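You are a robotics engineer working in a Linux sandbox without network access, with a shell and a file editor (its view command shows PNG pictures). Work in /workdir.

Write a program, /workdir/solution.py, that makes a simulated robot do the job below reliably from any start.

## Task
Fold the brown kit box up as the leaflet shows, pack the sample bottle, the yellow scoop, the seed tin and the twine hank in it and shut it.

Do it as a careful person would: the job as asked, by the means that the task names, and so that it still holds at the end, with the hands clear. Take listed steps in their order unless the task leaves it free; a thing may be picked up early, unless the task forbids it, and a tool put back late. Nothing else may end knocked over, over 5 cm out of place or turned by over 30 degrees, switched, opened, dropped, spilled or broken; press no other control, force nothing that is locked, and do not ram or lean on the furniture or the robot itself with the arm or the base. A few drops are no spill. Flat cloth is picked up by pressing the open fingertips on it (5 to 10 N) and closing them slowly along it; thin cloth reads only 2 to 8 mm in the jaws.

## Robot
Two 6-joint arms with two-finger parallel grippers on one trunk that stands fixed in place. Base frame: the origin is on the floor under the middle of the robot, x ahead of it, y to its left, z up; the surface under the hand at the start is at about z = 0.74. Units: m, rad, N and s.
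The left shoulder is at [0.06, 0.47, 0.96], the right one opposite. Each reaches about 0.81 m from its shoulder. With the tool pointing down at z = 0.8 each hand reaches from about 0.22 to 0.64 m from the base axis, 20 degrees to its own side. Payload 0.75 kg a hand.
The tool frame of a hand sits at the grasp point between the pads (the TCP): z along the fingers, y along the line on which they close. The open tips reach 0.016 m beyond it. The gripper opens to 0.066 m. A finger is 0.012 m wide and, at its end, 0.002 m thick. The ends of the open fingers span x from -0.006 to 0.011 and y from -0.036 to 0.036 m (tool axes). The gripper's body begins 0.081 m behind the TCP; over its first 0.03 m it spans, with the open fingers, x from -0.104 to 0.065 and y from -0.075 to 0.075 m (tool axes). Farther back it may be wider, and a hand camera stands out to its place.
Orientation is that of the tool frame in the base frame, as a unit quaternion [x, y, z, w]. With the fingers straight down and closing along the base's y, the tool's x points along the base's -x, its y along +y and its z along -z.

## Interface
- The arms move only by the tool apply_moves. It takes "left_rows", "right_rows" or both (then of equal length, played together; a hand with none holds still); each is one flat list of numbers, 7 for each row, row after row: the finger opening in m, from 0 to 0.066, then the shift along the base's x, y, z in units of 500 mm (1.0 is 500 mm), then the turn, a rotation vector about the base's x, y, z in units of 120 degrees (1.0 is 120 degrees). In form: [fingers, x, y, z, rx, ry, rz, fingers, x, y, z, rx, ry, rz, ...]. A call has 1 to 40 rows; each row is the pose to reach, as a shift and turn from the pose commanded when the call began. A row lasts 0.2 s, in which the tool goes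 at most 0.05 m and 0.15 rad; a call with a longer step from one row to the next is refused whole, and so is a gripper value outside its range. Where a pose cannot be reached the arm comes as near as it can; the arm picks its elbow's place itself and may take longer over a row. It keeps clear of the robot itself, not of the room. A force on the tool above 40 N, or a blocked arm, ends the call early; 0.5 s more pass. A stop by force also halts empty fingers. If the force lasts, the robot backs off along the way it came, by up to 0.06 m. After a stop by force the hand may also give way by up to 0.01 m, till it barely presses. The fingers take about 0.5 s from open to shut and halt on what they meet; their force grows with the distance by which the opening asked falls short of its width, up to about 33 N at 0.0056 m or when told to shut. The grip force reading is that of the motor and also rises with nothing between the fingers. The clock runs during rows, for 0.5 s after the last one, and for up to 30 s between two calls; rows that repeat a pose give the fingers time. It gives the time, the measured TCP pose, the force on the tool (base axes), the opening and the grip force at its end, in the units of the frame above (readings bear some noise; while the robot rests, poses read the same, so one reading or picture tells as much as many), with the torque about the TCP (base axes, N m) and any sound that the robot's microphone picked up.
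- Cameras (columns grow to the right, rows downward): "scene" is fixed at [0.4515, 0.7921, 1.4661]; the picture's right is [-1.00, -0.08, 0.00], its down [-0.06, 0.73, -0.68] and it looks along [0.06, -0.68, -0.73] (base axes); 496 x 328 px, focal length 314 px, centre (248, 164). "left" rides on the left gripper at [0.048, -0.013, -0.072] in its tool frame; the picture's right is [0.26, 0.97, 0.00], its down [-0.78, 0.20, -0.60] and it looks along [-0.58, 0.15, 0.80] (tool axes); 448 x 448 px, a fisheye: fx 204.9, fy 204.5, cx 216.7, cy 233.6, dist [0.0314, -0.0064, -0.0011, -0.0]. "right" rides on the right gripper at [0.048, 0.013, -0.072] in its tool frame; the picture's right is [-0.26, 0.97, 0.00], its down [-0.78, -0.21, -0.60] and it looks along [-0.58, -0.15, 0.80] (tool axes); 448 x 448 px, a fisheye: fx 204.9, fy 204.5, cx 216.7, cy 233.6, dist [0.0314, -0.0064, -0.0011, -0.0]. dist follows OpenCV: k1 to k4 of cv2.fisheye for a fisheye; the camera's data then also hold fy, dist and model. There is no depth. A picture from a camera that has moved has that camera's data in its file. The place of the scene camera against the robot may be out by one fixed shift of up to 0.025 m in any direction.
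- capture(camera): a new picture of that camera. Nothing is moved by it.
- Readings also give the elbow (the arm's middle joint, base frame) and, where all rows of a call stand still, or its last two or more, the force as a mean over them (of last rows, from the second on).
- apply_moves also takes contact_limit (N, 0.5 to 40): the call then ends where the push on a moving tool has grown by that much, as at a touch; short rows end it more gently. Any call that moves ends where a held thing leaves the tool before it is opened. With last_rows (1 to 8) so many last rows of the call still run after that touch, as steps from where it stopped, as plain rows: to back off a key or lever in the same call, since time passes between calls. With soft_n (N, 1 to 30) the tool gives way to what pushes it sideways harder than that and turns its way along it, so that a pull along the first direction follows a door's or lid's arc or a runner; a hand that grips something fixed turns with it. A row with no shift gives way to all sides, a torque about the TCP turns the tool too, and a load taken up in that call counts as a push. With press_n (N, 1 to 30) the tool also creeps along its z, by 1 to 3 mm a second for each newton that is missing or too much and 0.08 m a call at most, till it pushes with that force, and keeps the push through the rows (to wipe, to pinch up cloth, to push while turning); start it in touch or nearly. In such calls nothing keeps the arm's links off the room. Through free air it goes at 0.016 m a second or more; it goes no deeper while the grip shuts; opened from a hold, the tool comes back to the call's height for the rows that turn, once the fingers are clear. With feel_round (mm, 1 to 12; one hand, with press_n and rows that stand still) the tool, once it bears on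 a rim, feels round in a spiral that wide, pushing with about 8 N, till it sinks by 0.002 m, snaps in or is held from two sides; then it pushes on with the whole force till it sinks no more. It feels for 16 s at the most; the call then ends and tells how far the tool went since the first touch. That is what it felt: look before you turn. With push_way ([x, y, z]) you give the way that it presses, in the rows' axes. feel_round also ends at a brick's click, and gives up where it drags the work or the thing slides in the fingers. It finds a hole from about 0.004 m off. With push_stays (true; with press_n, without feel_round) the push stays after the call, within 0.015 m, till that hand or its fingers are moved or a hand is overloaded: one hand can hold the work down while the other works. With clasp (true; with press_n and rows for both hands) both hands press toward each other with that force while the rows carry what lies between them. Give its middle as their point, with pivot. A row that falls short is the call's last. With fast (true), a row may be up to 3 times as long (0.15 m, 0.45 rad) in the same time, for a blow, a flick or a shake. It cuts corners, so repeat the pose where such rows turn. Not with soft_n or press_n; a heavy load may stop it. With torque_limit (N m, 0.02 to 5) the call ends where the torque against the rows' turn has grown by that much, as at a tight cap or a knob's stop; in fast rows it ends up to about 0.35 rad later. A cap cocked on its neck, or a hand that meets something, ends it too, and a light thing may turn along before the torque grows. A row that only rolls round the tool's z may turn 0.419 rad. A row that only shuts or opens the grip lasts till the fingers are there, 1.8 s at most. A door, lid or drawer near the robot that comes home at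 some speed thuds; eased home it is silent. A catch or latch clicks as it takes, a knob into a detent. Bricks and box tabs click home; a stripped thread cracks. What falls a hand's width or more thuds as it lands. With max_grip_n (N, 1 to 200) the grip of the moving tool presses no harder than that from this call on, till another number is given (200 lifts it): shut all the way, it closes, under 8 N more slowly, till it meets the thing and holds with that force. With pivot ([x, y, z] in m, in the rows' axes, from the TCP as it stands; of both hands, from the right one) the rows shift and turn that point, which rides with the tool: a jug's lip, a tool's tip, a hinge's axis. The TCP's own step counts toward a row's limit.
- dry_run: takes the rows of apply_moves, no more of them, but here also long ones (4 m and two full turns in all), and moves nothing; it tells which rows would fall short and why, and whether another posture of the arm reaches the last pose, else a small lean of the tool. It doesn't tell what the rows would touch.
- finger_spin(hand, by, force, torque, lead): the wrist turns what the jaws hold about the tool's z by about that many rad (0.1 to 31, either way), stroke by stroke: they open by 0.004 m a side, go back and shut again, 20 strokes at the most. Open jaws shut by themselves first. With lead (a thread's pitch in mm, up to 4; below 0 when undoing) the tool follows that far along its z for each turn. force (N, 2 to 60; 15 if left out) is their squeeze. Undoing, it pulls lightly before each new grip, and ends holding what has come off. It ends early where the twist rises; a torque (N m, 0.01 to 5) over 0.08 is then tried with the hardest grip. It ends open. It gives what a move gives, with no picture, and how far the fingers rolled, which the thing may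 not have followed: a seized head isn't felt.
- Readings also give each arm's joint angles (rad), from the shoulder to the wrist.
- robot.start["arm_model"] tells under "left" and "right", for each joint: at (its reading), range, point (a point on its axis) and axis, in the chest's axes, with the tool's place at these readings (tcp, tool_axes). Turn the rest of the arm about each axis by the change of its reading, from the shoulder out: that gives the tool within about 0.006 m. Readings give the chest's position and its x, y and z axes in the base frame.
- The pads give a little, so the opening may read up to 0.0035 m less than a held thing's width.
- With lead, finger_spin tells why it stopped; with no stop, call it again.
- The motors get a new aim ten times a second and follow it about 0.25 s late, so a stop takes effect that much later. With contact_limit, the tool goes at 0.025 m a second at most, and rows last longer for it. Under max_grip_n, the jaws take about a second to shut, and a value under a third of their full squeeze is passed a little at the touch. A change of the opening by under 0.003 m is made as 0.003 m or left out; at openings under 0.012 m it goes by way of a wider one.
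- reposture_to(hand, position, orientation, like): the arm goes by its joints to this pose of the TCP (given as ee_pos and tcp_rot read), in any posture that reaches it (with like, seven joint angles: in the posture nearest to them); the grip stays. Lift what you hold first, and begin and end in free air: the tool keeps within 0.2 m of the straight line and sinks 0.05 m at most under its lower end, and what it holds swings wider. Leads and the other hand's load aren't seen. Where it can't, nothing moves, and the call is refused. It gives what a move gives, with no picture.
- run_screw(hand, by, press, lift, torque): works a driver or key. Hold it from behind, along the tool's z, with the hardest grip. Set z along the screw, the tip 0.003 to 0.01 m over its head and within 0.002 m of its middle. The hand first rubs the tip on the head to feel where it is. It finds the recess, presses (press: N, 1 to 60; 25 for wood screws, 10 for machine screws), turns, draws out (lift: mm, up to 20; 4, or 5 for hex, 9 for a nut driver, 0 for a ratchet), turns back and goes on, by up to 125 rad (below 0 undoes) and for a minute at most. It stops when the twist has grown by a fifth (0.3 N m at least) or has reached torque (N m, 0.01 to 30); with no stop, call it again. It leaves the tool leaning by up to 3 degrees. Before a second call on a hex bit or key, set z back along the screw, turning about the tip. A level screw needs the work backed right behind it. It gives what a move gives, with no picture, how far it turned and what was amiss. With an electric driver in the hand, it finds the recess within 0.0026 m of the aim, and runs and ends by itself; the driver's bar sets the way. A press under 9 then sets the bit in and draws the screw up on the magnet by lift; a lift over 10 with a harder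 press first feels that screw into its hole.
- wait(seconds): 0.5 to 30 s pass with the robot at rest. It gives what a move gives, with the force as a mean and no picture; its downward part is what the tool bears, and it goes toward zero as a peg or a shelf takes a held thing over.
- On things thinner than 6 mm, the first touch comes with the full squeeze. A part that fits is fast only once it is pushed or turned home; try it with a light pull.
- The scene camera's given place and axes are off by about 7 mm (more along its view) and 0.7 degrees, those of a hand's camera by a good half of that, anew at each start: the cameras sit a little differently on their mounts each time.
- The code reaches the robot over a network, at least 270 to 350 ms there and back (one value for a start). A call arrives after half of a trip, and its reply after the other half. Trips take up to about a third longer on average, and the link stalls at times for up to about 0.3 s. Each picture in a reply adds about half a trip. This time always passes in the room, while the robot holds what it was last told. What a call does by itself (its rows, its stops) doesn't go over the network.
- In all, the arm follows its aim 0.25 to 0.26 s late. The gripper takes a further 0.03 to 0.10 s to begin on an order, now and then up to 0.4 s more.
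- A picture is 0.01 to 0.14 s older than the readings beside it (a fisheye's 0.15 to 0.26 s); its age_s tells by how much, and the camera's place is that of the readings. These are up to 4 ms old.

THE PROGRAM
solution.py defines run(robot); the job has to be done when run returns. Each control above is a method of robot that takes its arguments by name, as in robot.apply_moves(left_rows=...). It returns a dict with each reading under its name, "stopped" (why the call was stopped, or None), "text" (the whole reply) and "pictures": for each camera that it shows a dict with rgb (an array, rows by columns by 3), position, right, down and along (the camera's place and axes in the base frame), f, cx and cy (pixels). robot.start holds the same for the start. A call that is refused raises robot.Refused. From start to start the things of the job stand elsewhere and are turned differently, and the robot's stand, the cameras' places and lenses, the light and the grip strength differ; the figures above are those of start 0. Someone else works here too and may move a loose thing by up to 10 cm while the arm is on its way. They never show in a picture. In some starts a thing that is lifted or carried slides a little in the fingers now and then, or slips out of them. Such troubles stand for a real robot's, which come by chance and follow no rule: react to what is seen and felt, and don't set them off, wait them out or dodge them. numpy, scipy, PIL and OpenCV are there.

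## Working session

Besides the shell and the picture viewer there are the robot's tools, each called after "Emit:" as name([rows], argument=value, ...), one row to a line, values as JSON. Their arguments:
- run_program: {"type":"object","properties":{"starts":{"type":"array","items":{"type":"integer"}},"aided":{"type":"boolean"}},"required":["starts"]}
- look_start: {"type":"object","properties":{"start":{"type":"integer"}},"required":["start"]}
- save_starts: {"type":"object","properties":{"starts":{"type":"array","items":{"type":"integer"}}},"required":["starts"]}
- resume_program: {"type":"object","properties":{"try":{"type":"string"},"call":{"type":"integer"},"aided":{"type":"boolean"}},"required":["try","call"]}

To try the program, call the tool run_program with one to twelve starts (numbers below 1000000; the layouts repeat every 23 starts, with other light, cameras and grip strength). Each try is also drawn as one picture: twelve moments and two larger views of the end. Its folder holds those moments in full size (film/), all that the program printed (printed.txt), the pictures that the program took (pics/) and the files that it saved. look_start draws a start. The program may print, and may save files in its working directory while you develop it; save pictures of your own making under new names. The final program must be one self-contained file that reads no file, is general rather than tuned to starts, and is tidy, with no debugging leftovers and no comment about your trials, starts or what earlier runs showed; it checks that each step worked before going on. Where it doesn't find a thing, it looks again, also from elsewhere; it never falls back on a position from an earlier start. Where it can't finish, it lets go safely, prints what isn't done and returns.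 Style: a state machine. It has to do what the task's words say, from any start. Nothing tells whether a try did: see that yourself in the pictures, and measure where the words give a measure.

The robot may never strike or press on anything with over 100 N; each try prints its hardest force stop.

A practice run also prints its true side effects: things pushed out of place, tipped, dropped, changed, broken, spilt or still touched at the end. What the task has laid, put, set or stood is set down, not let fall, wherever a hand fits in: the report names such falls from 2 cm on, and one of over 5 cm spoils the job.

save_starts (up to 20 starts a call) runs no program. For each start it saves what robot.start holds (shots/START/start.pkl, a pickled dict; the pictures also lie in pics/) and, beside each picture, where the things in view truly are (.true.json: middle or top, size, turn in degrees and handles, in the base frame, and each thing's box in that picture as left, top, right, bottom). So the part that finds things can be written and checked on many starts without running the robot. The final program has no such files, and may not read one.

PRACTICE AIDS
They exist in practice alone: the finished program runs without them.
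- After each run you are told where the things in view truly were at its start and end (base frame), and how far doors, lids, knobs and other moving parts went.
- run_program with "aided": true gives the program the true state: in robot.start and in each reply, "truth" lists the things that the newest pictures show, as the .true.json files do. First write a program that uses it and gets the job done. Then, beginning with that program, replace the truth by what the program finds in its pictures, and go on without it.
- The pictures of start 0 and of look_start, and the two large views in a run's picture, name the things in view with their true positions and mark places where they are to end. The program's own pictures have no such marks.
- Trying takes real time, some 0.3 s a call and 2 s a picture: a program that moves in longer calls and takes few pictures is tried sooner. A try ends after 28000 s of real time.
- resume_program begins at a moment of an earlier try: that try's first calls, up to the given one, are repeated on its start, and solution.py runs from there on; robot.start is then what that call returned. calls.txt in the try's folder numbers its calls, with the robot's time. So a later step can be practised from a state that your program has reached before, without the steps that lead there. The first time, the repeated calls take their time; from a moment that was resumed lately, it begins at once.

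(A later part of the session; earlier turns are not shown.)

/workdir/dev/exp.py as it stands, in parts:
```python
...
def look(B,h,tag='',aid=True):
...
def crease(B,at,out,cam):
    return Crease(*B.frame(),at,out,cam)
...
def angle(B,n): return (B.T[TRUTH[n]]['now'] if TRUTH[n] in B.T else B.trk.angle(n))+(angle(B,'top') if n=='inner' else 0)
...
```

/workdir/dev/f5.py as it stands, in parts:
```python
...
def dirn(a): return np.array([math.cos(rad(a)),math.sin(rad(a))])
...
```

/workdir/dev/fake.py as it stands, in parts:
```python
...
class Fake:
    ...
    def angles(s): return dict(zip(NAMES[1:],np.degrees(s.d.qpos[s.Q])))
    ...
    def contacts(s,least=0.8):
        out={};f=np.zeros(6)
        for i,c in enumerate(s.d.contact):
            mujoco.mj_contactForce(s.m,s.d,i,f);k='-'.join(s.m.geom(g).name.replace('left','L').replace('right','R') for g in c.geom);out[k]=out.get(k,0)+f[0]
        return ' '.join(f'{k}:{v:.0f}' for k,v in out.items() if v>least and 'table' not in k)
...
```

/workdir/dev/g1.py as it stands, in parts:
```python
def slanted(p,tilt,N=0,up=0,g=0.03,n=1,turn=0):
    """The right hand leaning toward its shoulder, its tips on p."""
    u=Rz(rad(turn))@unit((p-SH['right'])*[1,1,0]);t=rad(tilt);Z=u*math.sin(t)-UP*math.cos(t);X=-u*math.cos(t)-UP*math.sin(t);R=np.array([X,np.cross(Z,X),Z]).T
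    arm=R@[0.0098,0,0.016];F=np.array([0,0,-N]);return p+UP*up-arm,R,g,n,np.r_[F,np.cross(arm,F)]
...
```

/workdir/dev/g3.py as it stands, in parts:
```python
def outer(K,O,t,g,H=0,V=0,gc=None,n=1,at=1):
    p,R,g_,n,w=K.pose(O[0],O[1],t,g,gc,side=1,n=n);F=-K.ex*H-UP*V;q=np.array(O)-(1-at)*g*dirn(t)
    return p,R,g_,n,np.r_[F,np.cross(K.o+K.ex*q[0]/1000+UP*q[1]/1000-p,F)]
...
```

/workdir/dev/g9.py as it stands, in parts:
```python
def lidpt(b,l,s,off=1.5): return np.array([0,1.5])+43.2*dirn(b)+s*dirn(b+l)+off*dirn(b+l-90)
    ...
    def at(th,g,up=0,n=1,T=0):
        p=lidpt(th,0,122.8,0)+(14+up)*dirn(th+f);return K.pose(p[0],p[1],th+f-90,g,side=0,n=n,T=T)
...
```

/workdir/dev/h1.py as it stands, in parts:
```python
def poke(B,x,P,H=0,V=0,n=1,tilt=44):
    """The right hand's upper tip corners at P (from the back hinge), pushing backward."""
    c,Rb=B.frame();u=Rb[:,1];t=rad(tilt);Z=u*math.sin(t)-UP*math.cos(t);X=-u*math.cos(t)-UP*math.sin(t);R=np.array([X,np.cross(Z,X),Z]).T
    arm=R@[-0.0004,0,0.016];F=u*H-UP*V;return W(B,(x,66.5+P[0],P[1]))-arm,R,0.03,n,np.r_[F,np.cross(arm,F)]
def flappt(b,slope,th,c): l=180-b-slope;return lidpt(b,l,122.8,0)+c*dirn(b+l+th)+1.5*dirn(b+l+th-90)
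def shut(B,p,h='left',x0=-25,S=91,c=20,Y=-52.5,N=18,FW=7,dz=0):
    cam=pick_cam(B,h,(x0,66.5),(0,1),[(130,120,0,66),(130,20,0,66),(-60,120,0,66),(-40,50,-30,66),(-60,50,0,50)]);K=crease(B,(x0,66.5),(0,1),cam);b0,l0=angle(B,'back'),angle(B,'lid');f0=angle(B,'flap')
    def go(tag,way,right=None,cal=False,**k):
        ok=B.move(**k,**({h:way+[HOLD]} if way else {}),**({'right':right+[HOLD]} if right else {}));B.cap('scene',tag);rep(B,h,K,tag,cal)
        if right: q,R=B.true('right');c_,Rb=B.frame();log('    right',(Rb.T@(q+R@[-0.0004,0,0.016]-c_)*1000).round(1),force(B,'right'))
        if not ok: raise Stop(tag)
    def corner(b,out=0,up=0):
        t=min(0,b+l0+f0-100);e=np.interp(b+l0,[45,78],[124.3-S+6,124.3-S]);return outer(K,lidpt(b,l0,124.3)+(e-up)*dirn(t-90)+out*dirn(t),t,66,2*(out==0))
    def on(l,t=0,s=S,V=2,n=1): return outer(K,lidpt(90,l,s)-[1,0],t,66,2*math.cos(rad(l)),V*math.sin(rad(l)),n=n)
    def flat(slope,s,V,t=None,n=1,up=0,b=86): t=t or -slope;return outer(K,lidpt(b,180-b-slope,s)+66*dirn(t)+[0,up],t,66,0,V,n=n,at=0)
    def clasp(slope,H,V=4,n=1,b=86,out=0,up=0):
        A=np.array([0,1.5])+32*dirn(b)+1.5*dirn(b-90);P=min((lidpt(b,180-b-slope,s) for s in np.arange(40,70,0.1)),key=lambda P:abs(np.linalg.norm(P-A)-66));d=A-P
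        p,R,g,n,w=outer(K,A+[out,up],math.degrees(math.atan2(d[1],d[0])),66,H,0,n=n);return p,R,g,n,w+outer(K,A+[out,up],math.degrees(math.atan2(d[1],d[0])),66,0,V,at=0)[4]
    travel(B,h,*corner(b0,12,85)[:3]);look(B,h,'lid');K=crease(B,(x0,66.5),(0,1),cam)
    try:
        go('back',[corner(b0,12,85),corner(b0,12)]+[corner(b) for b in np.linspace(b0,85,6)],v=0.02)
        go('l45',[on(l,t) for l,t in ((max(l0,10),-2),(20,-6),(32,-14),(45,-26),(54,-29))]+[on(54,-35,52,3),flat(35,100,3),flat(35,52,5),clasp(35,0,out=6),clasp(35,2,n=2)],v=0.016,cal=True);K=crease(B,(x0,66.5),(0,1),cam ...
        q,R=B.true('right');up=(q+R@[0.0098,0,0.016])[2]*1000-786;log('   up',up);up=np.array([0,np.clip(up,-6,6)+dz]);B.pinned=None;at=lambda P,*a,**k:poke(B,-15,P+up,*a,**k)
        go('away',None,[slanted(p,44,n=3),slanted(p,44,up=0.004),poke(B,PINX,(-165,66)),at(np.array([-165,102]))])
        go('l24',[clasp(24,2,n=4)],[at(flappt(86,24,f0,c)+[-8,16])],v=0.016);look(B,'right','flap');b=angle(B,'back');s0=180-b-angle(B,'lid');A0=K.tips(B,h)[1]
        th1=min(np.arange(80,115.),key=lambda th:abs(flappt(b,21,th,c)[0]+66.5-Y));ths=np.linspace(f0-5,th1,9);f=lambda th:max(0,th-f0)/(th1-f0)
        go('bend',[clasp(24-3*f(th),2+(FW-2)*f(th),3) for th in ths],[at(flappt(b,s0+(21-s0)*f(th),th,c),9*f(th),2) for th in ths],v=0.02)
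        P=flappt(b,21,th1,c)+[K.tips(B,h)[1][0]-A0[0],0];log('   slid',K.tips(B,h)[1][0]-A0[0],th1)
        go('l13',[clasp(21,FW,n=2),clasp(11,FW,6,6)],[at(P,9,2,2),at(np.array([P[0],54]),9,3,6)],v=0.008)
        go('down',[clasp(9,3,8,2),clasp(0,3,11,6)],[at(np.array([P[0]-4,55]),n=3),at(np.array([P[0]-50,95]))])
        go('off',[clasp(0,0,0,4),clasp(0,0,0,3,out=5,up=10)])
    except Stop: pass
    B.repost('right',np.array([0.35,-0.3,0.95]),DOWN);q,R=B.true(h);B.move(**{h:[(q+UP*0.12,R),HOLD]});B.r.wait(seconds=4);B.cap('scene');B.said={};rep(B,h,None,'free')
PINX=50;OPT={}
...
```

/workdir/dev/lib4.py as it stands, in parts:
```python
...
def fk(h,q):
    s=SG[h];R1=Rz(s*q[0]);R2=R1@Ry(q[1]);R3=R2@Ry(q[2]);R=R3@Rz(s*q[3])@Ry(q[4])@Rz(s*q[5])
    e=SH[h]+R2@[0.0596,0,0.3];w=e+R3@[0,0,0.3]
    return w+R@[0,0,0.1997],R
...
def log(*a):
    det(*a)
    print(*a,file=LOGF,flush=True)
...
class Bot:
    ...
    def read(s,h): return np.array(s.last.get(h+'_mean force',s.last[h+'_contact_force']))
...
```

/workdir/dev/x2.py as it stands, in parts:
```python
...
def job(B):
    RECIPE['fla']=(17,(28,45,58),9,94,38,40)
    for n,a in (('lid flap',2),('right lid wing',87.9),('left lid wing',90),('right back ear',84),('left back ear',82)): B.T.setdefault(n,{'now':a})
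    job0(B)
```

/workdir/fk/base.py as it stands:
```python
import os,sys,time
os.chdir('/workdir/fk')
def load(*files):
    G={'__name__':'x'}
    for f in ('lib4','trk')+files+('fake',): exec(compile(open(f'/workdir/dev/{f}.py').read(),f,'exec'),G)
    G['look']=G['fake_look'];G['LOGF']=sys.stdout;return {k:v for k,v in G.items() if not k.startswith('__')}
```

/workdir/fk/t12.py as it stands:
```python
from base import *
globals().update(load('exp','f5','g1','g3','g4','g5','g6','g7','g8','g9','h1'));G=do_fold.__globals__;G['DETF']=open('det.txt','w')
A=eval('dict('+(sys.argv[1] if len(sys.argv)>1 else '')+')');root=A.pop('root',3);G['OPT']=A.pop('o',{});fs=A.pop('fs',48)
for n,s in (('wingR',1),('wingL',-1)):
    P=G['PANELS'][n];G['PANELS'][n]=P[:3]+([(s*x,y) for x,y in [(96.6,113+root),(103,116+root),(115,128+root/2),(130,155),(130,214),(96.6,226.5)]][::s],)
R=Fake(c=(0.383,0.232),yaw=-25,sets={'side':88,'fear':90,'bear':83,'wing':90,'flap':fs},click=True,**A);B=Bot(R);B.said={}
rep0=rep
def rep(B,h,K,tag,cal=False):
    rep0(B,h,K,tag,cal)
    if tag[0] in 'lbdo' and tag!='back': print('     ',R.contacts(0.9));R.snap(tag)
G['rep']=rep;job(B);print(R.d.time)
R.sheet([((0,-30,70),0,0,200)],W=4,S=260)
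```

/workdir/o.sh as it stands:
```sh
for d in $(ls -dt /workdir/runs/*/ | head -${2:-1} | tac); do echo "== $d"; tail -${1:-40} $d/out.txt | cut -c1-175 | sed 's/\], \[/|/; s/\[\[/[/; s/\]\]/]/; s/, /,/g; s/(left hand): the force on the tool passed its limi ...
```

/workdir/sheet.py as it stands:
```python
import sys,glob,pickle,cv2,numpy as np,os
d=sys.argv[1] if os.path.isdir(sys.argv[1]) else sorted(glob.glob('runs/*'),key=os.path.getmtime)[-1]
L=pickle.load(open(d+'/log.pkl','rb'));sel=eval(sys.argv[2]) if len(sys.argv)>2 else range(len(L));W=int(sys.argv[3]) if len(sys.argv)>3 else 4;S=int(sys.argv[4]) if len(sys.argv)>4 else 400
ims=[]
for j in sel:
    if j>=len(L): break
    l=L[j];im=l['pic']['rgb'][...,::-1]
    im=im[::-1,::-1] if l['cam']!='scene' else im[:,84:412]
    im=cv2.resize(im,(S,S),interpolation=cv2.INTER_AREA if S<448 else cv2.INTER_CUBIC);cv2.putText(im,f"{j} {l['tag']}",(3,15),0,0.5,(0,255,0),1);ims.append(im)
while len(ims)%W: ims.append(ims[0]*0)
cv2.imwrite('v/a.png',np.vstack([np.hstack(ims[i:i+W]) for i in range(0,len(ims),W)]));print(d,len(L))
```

```bash
cd /workdir && bash o.sh 30; python3 sheet.py runs/062_start0 "range(16,32)" 4 336
```

```text
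== /workdir/runs/062_start0/
pin (166,0.6459143968871596) [-1. -1. -1.] 23:4,8,22 r0.71
flap psi70 r0.45 2 B>46 19 Z>28! 21 Z>94 = 48 in 45s
up (2.0,17.2) [3.1,180.0|4.7,181.5] 8:6,1,1 g 2.2 17.8 box 380,234,1 -23 t0 top=84.8 inn=94.2 bac=73.0 lid=15.5 fla=45.7 siR=88.9 beR=88.1 feL=90.0 
free [122.2,157.0|151.9,153.8] 8:-1,1,-0 g 29.8 0.1 box 381,234,1 -24 t0 bac=31.4 lid=3.7 fla=48.1 feR=89.5 beR=84.4 siL=89.0 feL=89.5 (156,0.8)
back [-61.1,137.1|4.9,136.6] 11:3,8,0 g 66.0 0.1 box 381,234,2 -24 t2 fro=90.5 bac=79.6 lid=10.9 fla=48.0 feL=90.0 
l45 [-47.4,94.2|0.5,50.9] 18:2,4,20 g 64.6 0.1 box 388,241,0 -24 t0 fro=89.3 top=84.6 inn=94.4 bac=90.6 lid=70.1 fla=47.6 beR=90.0 beL=90.0 wiL=89.8 (63,0.9)
   up -42.99093707820418
away [-56.9,94.3|-9.2,51.1] 17:1,5,19 g 64.4 0.0 box 389,241,0 -24 t0 lid=70.3 
    right [-15.2 -97.2  99.4] 16:4,12,0
l24 [-58.0,85.8|-6.2,49.7] 30:-5,14,31 g 63.2 0.0 box 389,241,0 -24 t0 bac=86.4 lid=87.4 fla=42.4 beR=89.2 beL=89.2 wiL=89.6 
    right [-17.1 -69.7 101.6] 22:-1,1,1
bend [-59.8,84.4|-5.0,50.1] 26:4,9,27 g 64.6 0.1 box 393,244,0 -24 t0 top=84.4 bac=90.6 lid=84.3 fla=42.0 beL=90.2 wiL=89.5 
    right [-13.2 -47.4  75.1] 12:7,18,1
   slid 1.2000000000000002 95.0
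l13 [-64.8,75.7|-5.2,50.9] 30:3,8,32 g 64.6 0.0 box 393,244,0 -24 t0 lid=85.7 fla=30.4 beL=90.1 
    right [-13.1 -45.6  62.6] 9:-0,-3,5
  ! row 10   10
down [-67.7,65.7|-3.4,52.9] 8:-0,-1,9 g 65.6 0.1 box 394,244,0 -24 t0 bac=86.6 lid=88.2 fla=36.5 beL=89.2 
    right [ -13.6 -102.4   88.3] 3:1,1,1
free  8:-2,0,0 g 66.0 0.0 box 385,217,0 -18 t0 fro=89.3 top=84.4 inn=94.6 bac=52.0 lid=52.1 fla=37.5 siR=88.9 feR=89.5 beR=89.2 wiR=87.9 siL=89.0 feL=89.5 beL=86.1 wiL=89.5 
11:53:44
runs/062_start0 35
```

View /workdir/v/a.png

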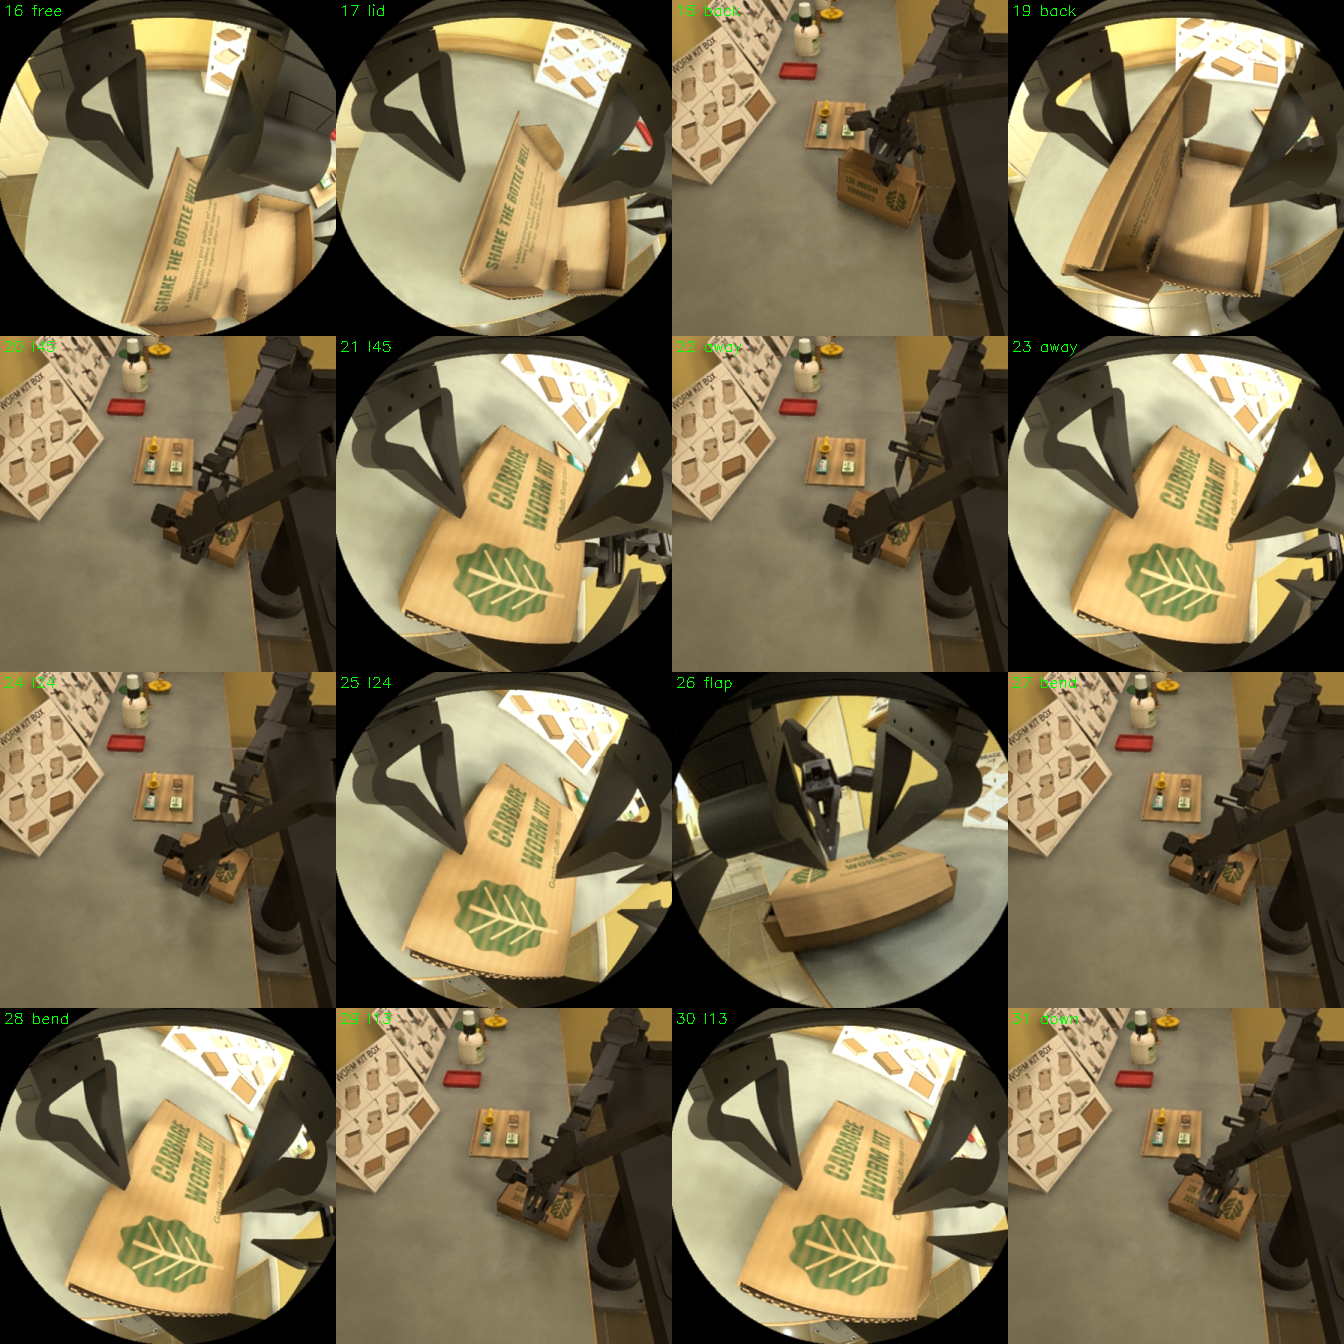

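```bash
cd /workdir && python3 - <<'E'
s=open('dev/h1.py').read()
s=s.replace("[on(54,-35,52,3),flat(35,100,3),flat(35,52,5),clasp(35,0,out=6),clasp(35,2,n=2)]","[on(53,-33,48,3),flat(37,108,2,-26,2),flat(37,46,4,-24),clasp(37,0,out=9),clasp(37,2,n=3)]")
s=s.replace("        go('l24',[clasp(24,2,n=4)]","""        def level(want):
            look(B,'right','flap');s0=180-angle(B,'back')-angle(B,'lid');o=crease(B,(x0,66.5),(0,1),cam).o;K.o=np.r_[o[:2],K.o[2]-np.clip((s0-want)*1.05,-8,8)/1000];log('   level',s0)
        level(37);go('l24',[clasp(23,2,n=4)]""").replace("clasp(24-3*f(th)","clasp(23-2*f(th)")
s=s.replace("cal=True);K=crease(B,(x0,66.5),(0,1),cam)","cal=False)")
open('dev/h1.py','w').write(s)
E
cd fk; for o in "M=1.6" "M=1.3,mut=0.9" "M=1.0,mut=0.5,mu=0.45"; do python3 t12.py $o | grep -E "^(l45|bend|l13|free|  !|   STOP|   level)" | tail -n +2| cut -c1-150; done
```

```text
   STOP top-fearR:1 top-fearL:1 top-Rf1:7 top-Rf-1:6 lid-Lf1:69 flap-Lf-1:75 [array([-14.,   7.,  38.])] [ 0.4   0.24  1.98  0.65  1.02 -0.4 ]
  ! row 10: the force on the tool passed its limit 26
l45 [[-111.4, 149.6], [-54.8, 115.5]] 3:2,2,3 g 66.0 0.0 box 382,230,0 -24 t0 fro=90.2 top=90.6 bac=90.3 lid=37.4 fla=47.9 beR=90.0 beL=90.0 
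free  8:-0,0,0 g 66.0 0.0 box 376,217,39 -24 t36 fro=90.0 top=90.0 inn=90.0 bac=50.5 lid=19.1 fla=49.7 siR=90.0 feR=89.8 beR=87.7 wiR=90.0 siL=90.0 fe
   STOP top-Rf1:6 top-Rf-1:6 flap-Lf-1:32 wingR-bearR:28 wingL-bearL:28 [array([-29., -13.,  27.])] [ 0.36  0.32  1.98  0.62  0.98 -0.5 ]
  ! row 16: the force on the tool passed its limit 26
l45 [[-92.6, 115.7], [-35.0, 83.5]] 2:0,-0,0 g 66.0 0.0 box 383,232,0 -24 t0 fro=89.5 top=90.6 bac=76.8 lid=67.7 fla=52.2 siR=90.4 feR=89.8 beR=89.1 w
free  8:-0,0,0 g 66.0 0.0 box 381,226,23 -25 t20 fro=90.0 top=90.0 inn=90.0 bac=51.4 lid=37.6 fla=50.0 siR=90.0 feR=89.8 beR=87.7 wiR=90.5 siL=90.0 fe
l45 [[-37.0, 93.4], [9.1, 46.8]] 13:4,4,16 g 65.6 0.0 box 391,237,0 -24 t0 fro=90.0 top=90.0 bac=90.3 lid=44.6 fla=49.1 siR=90.4 feR=89.8 beR=90.1 wiR
   level 45.099999999999994
bend [[-60.2, 67.3], [-4.1, 32.6]] 3:2,0,2 g 66.0 0.0 box 387,229,0 -23 t0 bac=84.9 lid=82.0 fla=58.0 siR=90.2 beR=89.5 wiR=89.4 siL=90.2 beL=89.5 wiL
l13 [[-63.2, 61.0], [-2.4, 35.9]] 8:5,3,9 g 65.8 0.0 box 387,229,0 -23 t0 fro=90.3 bac=86.0 lid=87.3 fla=45.9 wiR=89.5 
free  8:-0,0,0 g 66.0 0.0 box 365,152,0 -16 t0 fro=90.0 top=90.0 inn=90.0 bac=47.2 lid=46.9 fla=43.8 siR=90.0 feR=90.2 beR=87.7 wiR=89.7 siL=90.0 feL=
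```

```bash
cd /workdir && python3 - <<'E'
s=open('dev/h1.py').read()
s=s.replace("S=91,c=20","S=103,c=20")
s=s.replace("def on(l,t=0,s=S,V=2,n=1): return outer(K,lidpt(90,l,s)-[1,0],t,66,","def on(l,t=0,s=S,V=2,n=1,g=66): return outer(K,lidpt(90,l,s)-[1,0],t,g,")
s=s.replace("up=0,b=86): t=t or -slope;return outer(K,lidpt(b,180-b-slope,s)+66*dirn(t)+[0,up],t,66,0,V,n=n,at=0)","g=66,b=88): t=t or -slope;return outer(K,lidpt(b,180-b-slope,s)+g*dirn(t),t,g,0,V,n=n,at=0)")
s=s.replace("(54,-29))]+[on(53,-33,48,3),flat(37,108,2,-26,2),flat(37,46,4,-24),","(54,-36))]+[on(54,-44),on(54,-44,g=2,n=4),flat(37,46,5,-24,g=2),flat(37,46,5,-24,4),")
open('dev/h1.py','w').write(s)
E
cd fk; for o in "M=1.6" "M=1.3,mut=0.9" "M=1.0,mut=0.5,mu=0.45"; do python3 t12.py $o | grep -E "^(l45|bend|l13|free|  !|   STOP|   level)" | tail -n +2| cut -c1-150; done
```

```text
l45 [[-37.4, 79.1], [8.9, 32.5]] 7:4,1,3 g 65.7 0.0 box 382,231,1 -24 t1 top=90.6 bac=90.3 lid=48.7 fla=48.3 beR=90.1 feL=90.2 beL=90.1 
   level 45.3
bend [[-48.6, 72.9], [7.3, 39.0]] 12:10,1,8 g 65.4 0.0 box 378,219,0 -23 t0 fro=90.0 lid=67.3 fla=93.5 beR=90.0 beL=90.0 
l13 [[-51.0, 71.8], [9.7, 47.4]] 23:13,6,21 g 65.4 0.0 box 378,220,0 -23 t0 fro=90.5 top=90.1 lid=69.4 fla=88.1 feR=90.3 beR=90.1 feL=90.4 beL=90.1 
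free  8:0,1,0 g 66.0 0.0 box 346,130,0 -16 t0 fro=90.0 top=90.0 inn=90.0 bac=46.5 lid=44.0 fla=47.8 siR=90.0 feR=90.1 beR=87.5 wiR=90.0 siL=90.0 feL=9
l45 [[-40.9, 79.6], [5.4, 32.7]] 5:2,1,4 g 65.9 0.0 box 382,231,0 -24 t0 fro=90.1 top=90.6 bac=86.5 lid=56.3 fla=48.4 feR=90.0 beR=89.6 feL=90.1 beL=8
   level 38.599999999999994
bend [[-53.7, 67.5], [2.6, 33.1]] 9:7,0,3 g 66.0 0.0 box 380,226,0 -23 t0 bac=83.6 lid=77.0 fla=85.6 beR=89.4 beL=89.4 
l13 [[-56.4, 64.1], [4.3, 39.5]] 14:9,4,13 g 65.5 0.0 box 380,227,0 -23 t0 fro=88.8 top=89.9 inn=90.1 bac=84.4 lid=80.2 fla=89.0 siR=90.1 feR=90.1 wiR
free  8:-0,0,0 g 66.0 0.0 box 380,227,0 -23 t0 fro=89.5 top=90.6 inn=90.7 bac=86.7 lid=93.8 fla=83.6 siR=90.1 feR=89.8 beR=89.6 wiR=89.6 siL=90.1 feL=
l45 [[-40.3, 77.7], [5.9, 30.8]] 6:3,0,2 g 65.8 0.0 box 382,231,0 -24 t0 top=90.5 bac=90.3 lid=51.1 fla=48.3 feR=90.4 beR=90.1 feL=90.4 beL=90.1 
   level 40.099999999999994
bend [[-54.1, 71.4], [1.9, 36.9]] 9:7,0,6 g 65.7 0.0 box 378,222,0 -24 t0 fro=90.0 lid=65.6 fla=95.9 beR=90.0 beL=90.0 
l13 [[-57.0, 67.6], [3.9, 42.8]] 16:9,4,16 g 65.7 0.0 box 378,223,0 -23 t0 fro=90.4 lid=70.3 fla=85.7 feR=90.4 beR=90.1 feL=90.4 beL=90.1 
free  8:0,1,0 g 66.0 0.0 box 351,143,0 -16 t0 fro=90.0 top=90.0 inn=90.0 bac=47.1 lid=45.5 fla=48.6 siR=90.0 feR=90.2 beR=87.7 wiR=90.0 siL=90.0 feL=9
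```

```bash
cd /workdir/fk; python3 t12.py "M=1.0,mut=0.5,mu=0.45" | grep -A3 -E "^(l24|bend|l13)" | cut -c1-150
```

```text
l24 [[-46.6, 74.9], [8.8, 38.9]] 11:7,3,11 g 66.0 0.0 box 378,223,0 -24 t0 bac=90.3 lid=58.2 fla=55.2 feR=90.3 beR=90.1 feL=90.3 beL=90.1 
      lid-Lf-1:11 flap-Rf1:4 flap-Rf-1:1
    right [-15.  -74.1  91.3] 20:0,0,-1
bend [[-54.1, 71.4], [1.9, 36.9]] 9:7,0,6 g 65.7 0.0 box 378,222,0 -24 t0 fro=90.0 lid=65.6 fla=95.9 beR=90.0 beL=90.0 
      lid-Lf-1:8 flap-Rf1:3 flap-Rf-1:3
    right [-15.1 -56.   57. ] 11:-2,-6,-1
   slid -6.9 103.0
l13 [[-57.0, 67.6], [3.9, 42.8]] 16:9,4,16 g 65.7 0.0 box 378,223,0 -23 t0 fro=90.4 lid=70.3 fla=85.7 feR=90.4 beR=90.1 feL=90.4 beL=90.1 
      front-fearR:4 front-fearL:4 top-fearR:1 top-fearL:1 top-Rf1:6 top-Rf-1:6 lid-Lf-1:17 flap-Rf1:4 flap-Rf-1:4
    right [-15.  -62.7  49. ] 10:-3,-8,4
down [[-63.2, 53.8], [1.5, 40.6]] 17:3,8,18 g 66.0 0.0 box 376,222,0 -23 t0 fro=90.3 bac=90.4 lid=85.1 fla=38.2 
```

View /workdir/v/f.png

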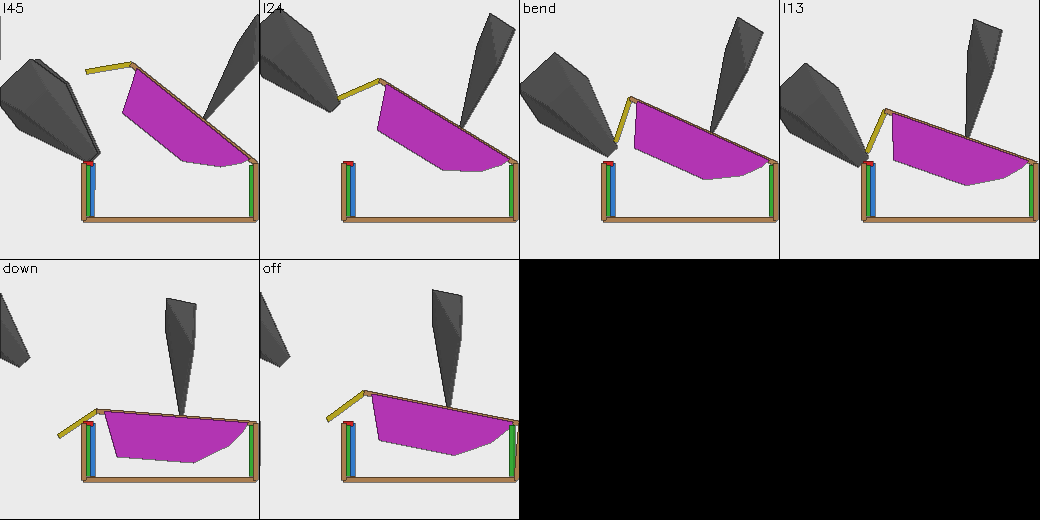

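```bash
cd /workdir && python3 - <<'E'
s=open('dev/h1.py').read()
a=s.index("        go('away'");b=s.index("        go('down'")
s=s[:a]+"""        go('away',[clasp(37,0,out=3,n=2)],[slanted(p,44,n=3),slanted(p,44,up=0.004),poke(B,PINX,(-172,66)),at(np.array([-172,102]))])
        want=37
        for i in range(3):
            look(B,'right','flap');b=angle(B,'back');s0=180-b-angle(B,'lid');log('   level',s0)
            if abs(s0-23)<3: break
            o=crease(B,(x0,66.5),(0,1),cam).o;K.o=np.r_[o[:2],K.o[2]-np.clip((s0-want)*0.9,-8,8)/1000];want=23;go('l24',[clasp(23,0,n=4,b=84,out=2)],v=0.016)
        th1=min(np.arange(80,115.),key=lambda th:abs(flappt(b,21,th,c)[0]+66.5-Y));ths=np.linspace(f0-5,th1,9);f=lambda th:max(0,th-f0)/(th1-f0);P=flappt(b,s0,f0,c)
        go('bend',[clasp(23,0,b=84,out=2,n=4)]+[clasp(23-2*f(th),FW*f(th),3,b=84,out=2-2*f(th)) for th in ths],[at(np.array([-165,P[1]+18]),n=2),at(P+[-6,16],n=2)]+[at(flappt(b,s0+(21-s0)*f(th),th,c),9*f(th),2) for th in ths],v=0.024)
        look(B,'right','bent');P=np.array([Y-66.5,flappt(b,21,th1,c)[1]])
        go('l13',[clasp(21,FW,n=2,b=84),clasp(11,FW,6,6,b=85)],[at(P,9,2,2),at(np.array([P[0],53]),9,3,6)],v=0.008)
"""+s[b:]
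s=s.replace("clasp(37,2,n=3)","clasp(37,0,out=3,n=2)")
open('dev/h1.py','w').write(s)
E
cd fk; for o in "M=1.6" "M=1.3,mut=0.9" "M=1.0,mut=0.5,mu=0.45"; do python3 t12.py $o | grep -E "^(bend|l13|free|  !|   STOP|   level)" | tail -n +2| cut -c1-150; done
```

```text
   level 45.8
   level 21.5
bend [[-51.6, 70.5], [4.6, 35.9]] 10:7,0,5 g 66.0 0.0 box 381,227,0 -24 t0 bac=84.2 lid=79.5 fla=83.2 beR=89.4 wiR=89.9 beL=89.4 wiL=89.9 
l13 [[-52.9, 70.1], [7.8, 45.4]] 21:12,6,19 g 65.5 0.0 box 381,228,0 -24 t0 fro=90.3 top=90.9 inn=90.2 bac=84.3 lid=80.1 fla=90.4 feR=90.1 wiR=89.8 fe
free  8:0,0,0 g 66.0 0.0 box 353,141,0 -15 t0 fro=90.0 top=90.0 inn=90.0 bac=46.4 lid=41.2 fla=47.8 siR=90.0 feR=89.9 beR=87.6 wiR=89.8 siL=90.0 feL=8
   level 39.300000000000004
   level 24.299999999999997
bend [[-51.3, 67.8], [5.1, 33.4]] 9:7,0,3 g 66.0 0.0 box 382,231,0 -24 t0 bac=83.6 lid=77.1 fla=86.6 beR=89.4 feL=90.2 beL=89.4 
l13 [[-55.3, 62.5], [5.9, 37.8]] 13:9,3,11 g 66.0 0.0 box 383,232,0 -24 t0 fro=90.1 top=90.3 bac=84.8 lid=81.8 fla=91.8 siR=90.1 wiR=89.8 siL=90.1 feL
free  8:-0,0,0 g 66.0 0.0 box 383,232,0 -24 t0 fro=89.7 top=90.6 inn=90.7 bac=86.8 lid=94.5 fla=82.7 siR=90.3 feR=89.8 beR=89.6 wiR=89.7 siL=90.3 feL=
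   level 44.9
   level 21.60000000000001
bend [[-56.4, 67.1], [-0.3, 32.4]] 7:4,0,2 g 66.0 0.0 box 377,223,0 -23 t0 fro=90.0 bac=84.8 lid=81.4 fla=58.4 beR=89.4 beL=89.4 
l13 [[-60.0, 59.9], [1.1, 34.9]] 9:6,2,8 g 66.0 0.0 box 378,225,0 -23 t0 fro=90.3 bac=86.0 lid=87.7 fla=43.2 siR=90.1 beR=89.5 wiR=89.9 siL=90.1 beL=8
free  8:0,0,0 g 66.0 0.0 box 352,147,0 -16 t0 fro=90.0 top=90.0 inn=90.0 bac=47.3 lid=46.9 fla=42.6 siR=90.0 feR=90.2 beR=87.7 wiR=89.9 siL=90.0 feL=9
```

```bash
cd /workdir/fk; python3 t12.py "M=1.0,mut=0.5,mu=0.45" | grep -A2 -E "^(l24|bend)" | cut -c1-150; cp ../v/f.png ../v/b.png; python3 t12.py "M=1.6" | grep -A2 -E "^(l24|bend|l13)" | cut -c1-150; python3 -c "
import cv2,numpy as np
cv2.imwrite('../v/a.png',np.vstack([cv2.imread('../v/b.png')[:260],cv2.imread('../v/f.png')[:260]]))"
```

```text
l24 [[-46.2, 69.7], [9.1, 33.7]] 5:1,-1,4 g 66.0 0.0 box 378,223,0 -23 t0 bac=90.3 lid=68.1 feR=90.3 beR=90.1 feL=90.3 beL=90.1 
      lid-Lf-1:4
   level 21.60000000000001
bend [[-56.4, 67.1], [-0.3, 32.4]] 7:4,0,2 g 66.0 0.0 box 377,223,0 -23 t0 fro=90.0 bac=84.8 lid=81.4 fla=58.4 beR=89.4 beL=89.4 
      back-Lf1:4 flap-Rf1:2 flap-Rf-1:2 wingR-bearR:1 wingL-bearL:1
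    right [-14.9 -50.5  73.7] 12:-3,-6,2
l24 [[-44.6, 71.6], [10.8, 35.6]] 6:3,0,6 g 66.0 0.0 box 380,227,0 -24 t0 bac=90.3 lid=68.2 fla=48.2 beR=90.1 beL=90.1 
      lid-Lf-1:6
   level 21.5
bend [[-51.6, 70.5], [4.6, 35.9]] 10:7,0,5 g 66.0 0.0 box 381,227,0 -24 t0 bac=84.2 lid=79.5 fla=83.2 beR=89.4 wiR=89.9 beL=89.4 wiL=89.9 
      back-Lf1:6 lid-Lf-1:5 flap-Rf1:6 flap-Rf-1:4 wingR-bearR:3 wingL-bearL:3
    right [-14.9 -56.5  59. ] 18:-5,-11,1
l13 [[-52.9, 70.1], [7.8, 45.4]] 21:12,6,19 g 65.5 0.0 box 381,228,0 -24 t0 fro=90.3 top=90.9 inn=90.2 bac=84.3 lid=80.1 fla=90.4 feR=90.1 wiR=89.8 fe
      top-fearR:3 top-fearL:3 inner-flap:10 lid-Lf-1:21 flap-Rf1:8 flap-Rf-1:8 wingR-bearR:4 wingL-bearL:4
    right [-14.9 -54.2  56.6] 26:-10,-22,8
```

View /workdir/v/a.png

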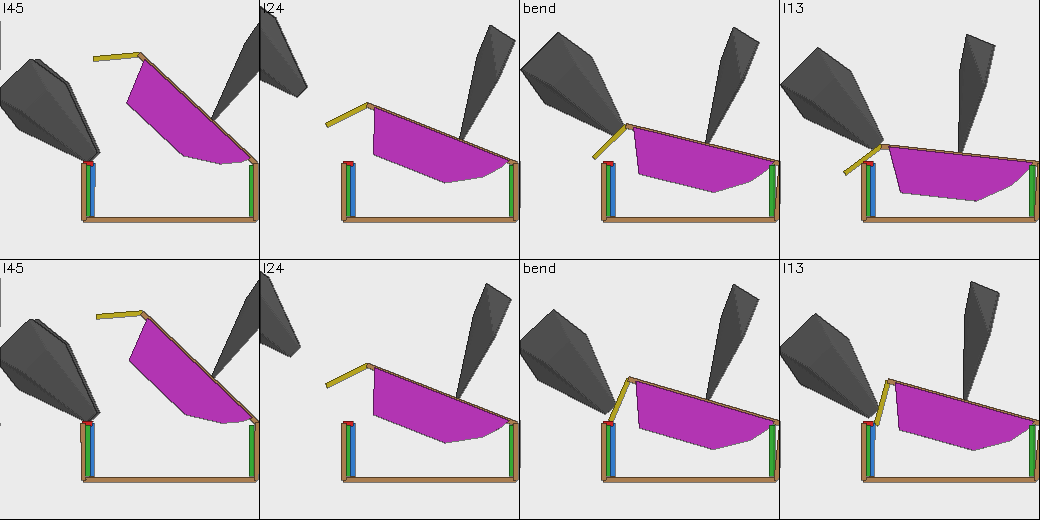

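```bash
cd /workdir/fk; cat >> t12.py <<'E'
E
python3 - <<'E'
s=open('t12.py').read()
s=s.replace("G['rep']=rep;job(B)","""run0=R.run
def run(T,to={},watch=False):
    r=run0(T,to,watch)
    if os.environ.get('TR') and len(to)==2 and R.d.time>float(os.environ['TR']):
        a=R.angles();b=R.d.body('base');Rb=b.xmat.reshape(3,3);p,Q=fk('right',R.d.qpos[R.A['right']['q']]);t=Rb.T@(p+Q@[-0.0004,0,0.016]-b.xpos)*1000;f=R.d.body('flap');c=f.xmat.reshape(3,3).T@(p+Q@[-0.0004,0,0.016]-f.xpos)*1000
        print(f"{R.d.time:.1f} b{a['back']:.0f} s{180-a['back']-a['lid']:.0f} f{a['flap']:.0f} tip {t[1]:.1f},{t[2]+1.5:.1f} c{c[1]:.0f},{c[2]:.0f}",R.contacts(0.5))
    return r
R.run=run
G['rep']=rep;job(B)""")
open('t12.py','w').write(s)
E
TR=50 python3 t12.py "M=1.0,mut=0.5,mu=0.45" | grep -E "^[0-9]" | cut -c1-150 | head -32
```

```text
50.0 b85 s12 f57 tip -50.7,71.7 c-0,-1 back-Lf1:3 lid-Lf-1:2 flap-Rf1:6 wingR-bearR:3 wingL-bearL:3
50.2 b85 s10 f55 tip -50.9,68.6 c-1,-1 back-Lf1:3 lid-Lf-1:2 flap-Rf1:4 flap-Rf-1:2 wingR-bearR:3 wingL-bearL:3
50.4 b86 s8 f53 tip -51.0,65.2 c-2,-1 top-flap:3 top-fearR:1 top-fearL:1 back-Lf1:2 lid-Lf-1:4 flap-Rf1:5 flap-Rf-1:4 wingR-bearR:3 wingL-bearL:3
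50.6 b86 s8 f50 tip -51.5,63.9 c-2,-2 top-flap:4 top-fearR:1 top-fearL:1 back-Lf1:2 lid-Lf-1:6 flap-Rf1:5 flap-Rf-1:4 wingR-bearR:3 wingL-bearL:3
50.8 b86 s7 f47 tip -51.8,62.9 c-2,-2 top-flap:5 top-fearR:1 top-fearL:1 back-Lf1:2 lid-Lf-1:8 flap-Rf1:6 flap-Rf-1:5 wingR-bearR:3 wingL-bearL:3
51.0 b86 s7 f44 tip -52.0,62.2 c-3,-3 front-fearR:1 front-fearL:1 top-flap:7 top-fearR:1 top-fearL:1 lid-Lf-1:9 flap-Rf1:7 flap-Rf-1:6 wingR-bearR:3 w
51.2 b86 s6 f44 tip -51.8,62.2 c-3,-3 front-fearR:1 front-fearL:1 top-flap:7 top-fearR:1 top-fearL:1 back-Lf1:1 lid-Lf-1:9 flap-Rf1:6 flap-Rf-1:6 wing
51.4 b86 s6 f43 tip -51.7,62.3 c-3,-3 front-fearR:1 front-fearL:1 top-flap:6 top-fearR:1 top-fearL:1 back-Lf1:3 lid-Lf-1:7 flap-Rf1:5 flap-Rf-1:4 wing
52.5 b87 s6 f41 tip -51.2,62.3 c-5,-3 top-flap:5 top-fearR:1 top-fearL:1 back-Lf1:4 lid-Lf-1:10 flap-Rf1:2 flap-Rf-1:1
52.7 b88 s5 f38 tip -53.1,60.6 c-4,-4 top-flap:6 top-fearR:1 top-fearL:1 back-Lf1:4 lid-Lf-1:12 flap-Rf1:1 flap-Rf-1:1
52.9 b90 s5 f38 tip -55.9,58.8 c-2,-3 top-flap:6 top-fearR:1 top-fearL:1 back-Lf1:3 lid-Lf-1:13 flap-Rf1:1 flap-Rf-1:1
53.1 b90 s5 f38 tip -67.0,62.0 c5,-12 top-flap:6 top-fearR:1 top-fearL:1 back-bearR:2 back-bearL:2 lid-Lf-1:15
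53.3 b90 s5 f38 tip -81.7,75.9 c9,-32 top-flap:6 top-fearR:1 top-fearL:1 back-bearR:2 back-bearL:2 lid-Lf-1:18
53.5 b90 s4 f37 tip -97.0,89.5 c15,-52 top-flap:7 top-fearR:1 top-fearL:1 back-bearR:2 back-bearL:2 lid-Lf-1:20
53.7 b90 s4 f35 tip -103.3,95.9 c19,-61 top-flap:8 top-fearR:1 top-fearL:1 back-bearR:2 back-bearL:2 lid-Lf-1:22
53.9 b90 s4 f32 tip -104.0,95.5 c22,-60 top-flap:9 top-fearR:1 top-fearL:1 back-bearR:2 back-bearL:2 lid-Lf-1:24
54.1 b90 s4 f31 tip -104.0,95.5 c23,-60 top-flap:9 top-fearR:1 top-fearL:1 back-bearR:2 back-bearL:2 lid-Lf-1:24
54.3 b90 s4 f31 tip -104.0,95.5 c23,-60 front-fearR:1 front-fearL:1 top-flap:9 top-fearR:1 top-fearL:1 back-bearR:3 back-bearL:3 lid-Lf-1:21
66.40000000002665
```

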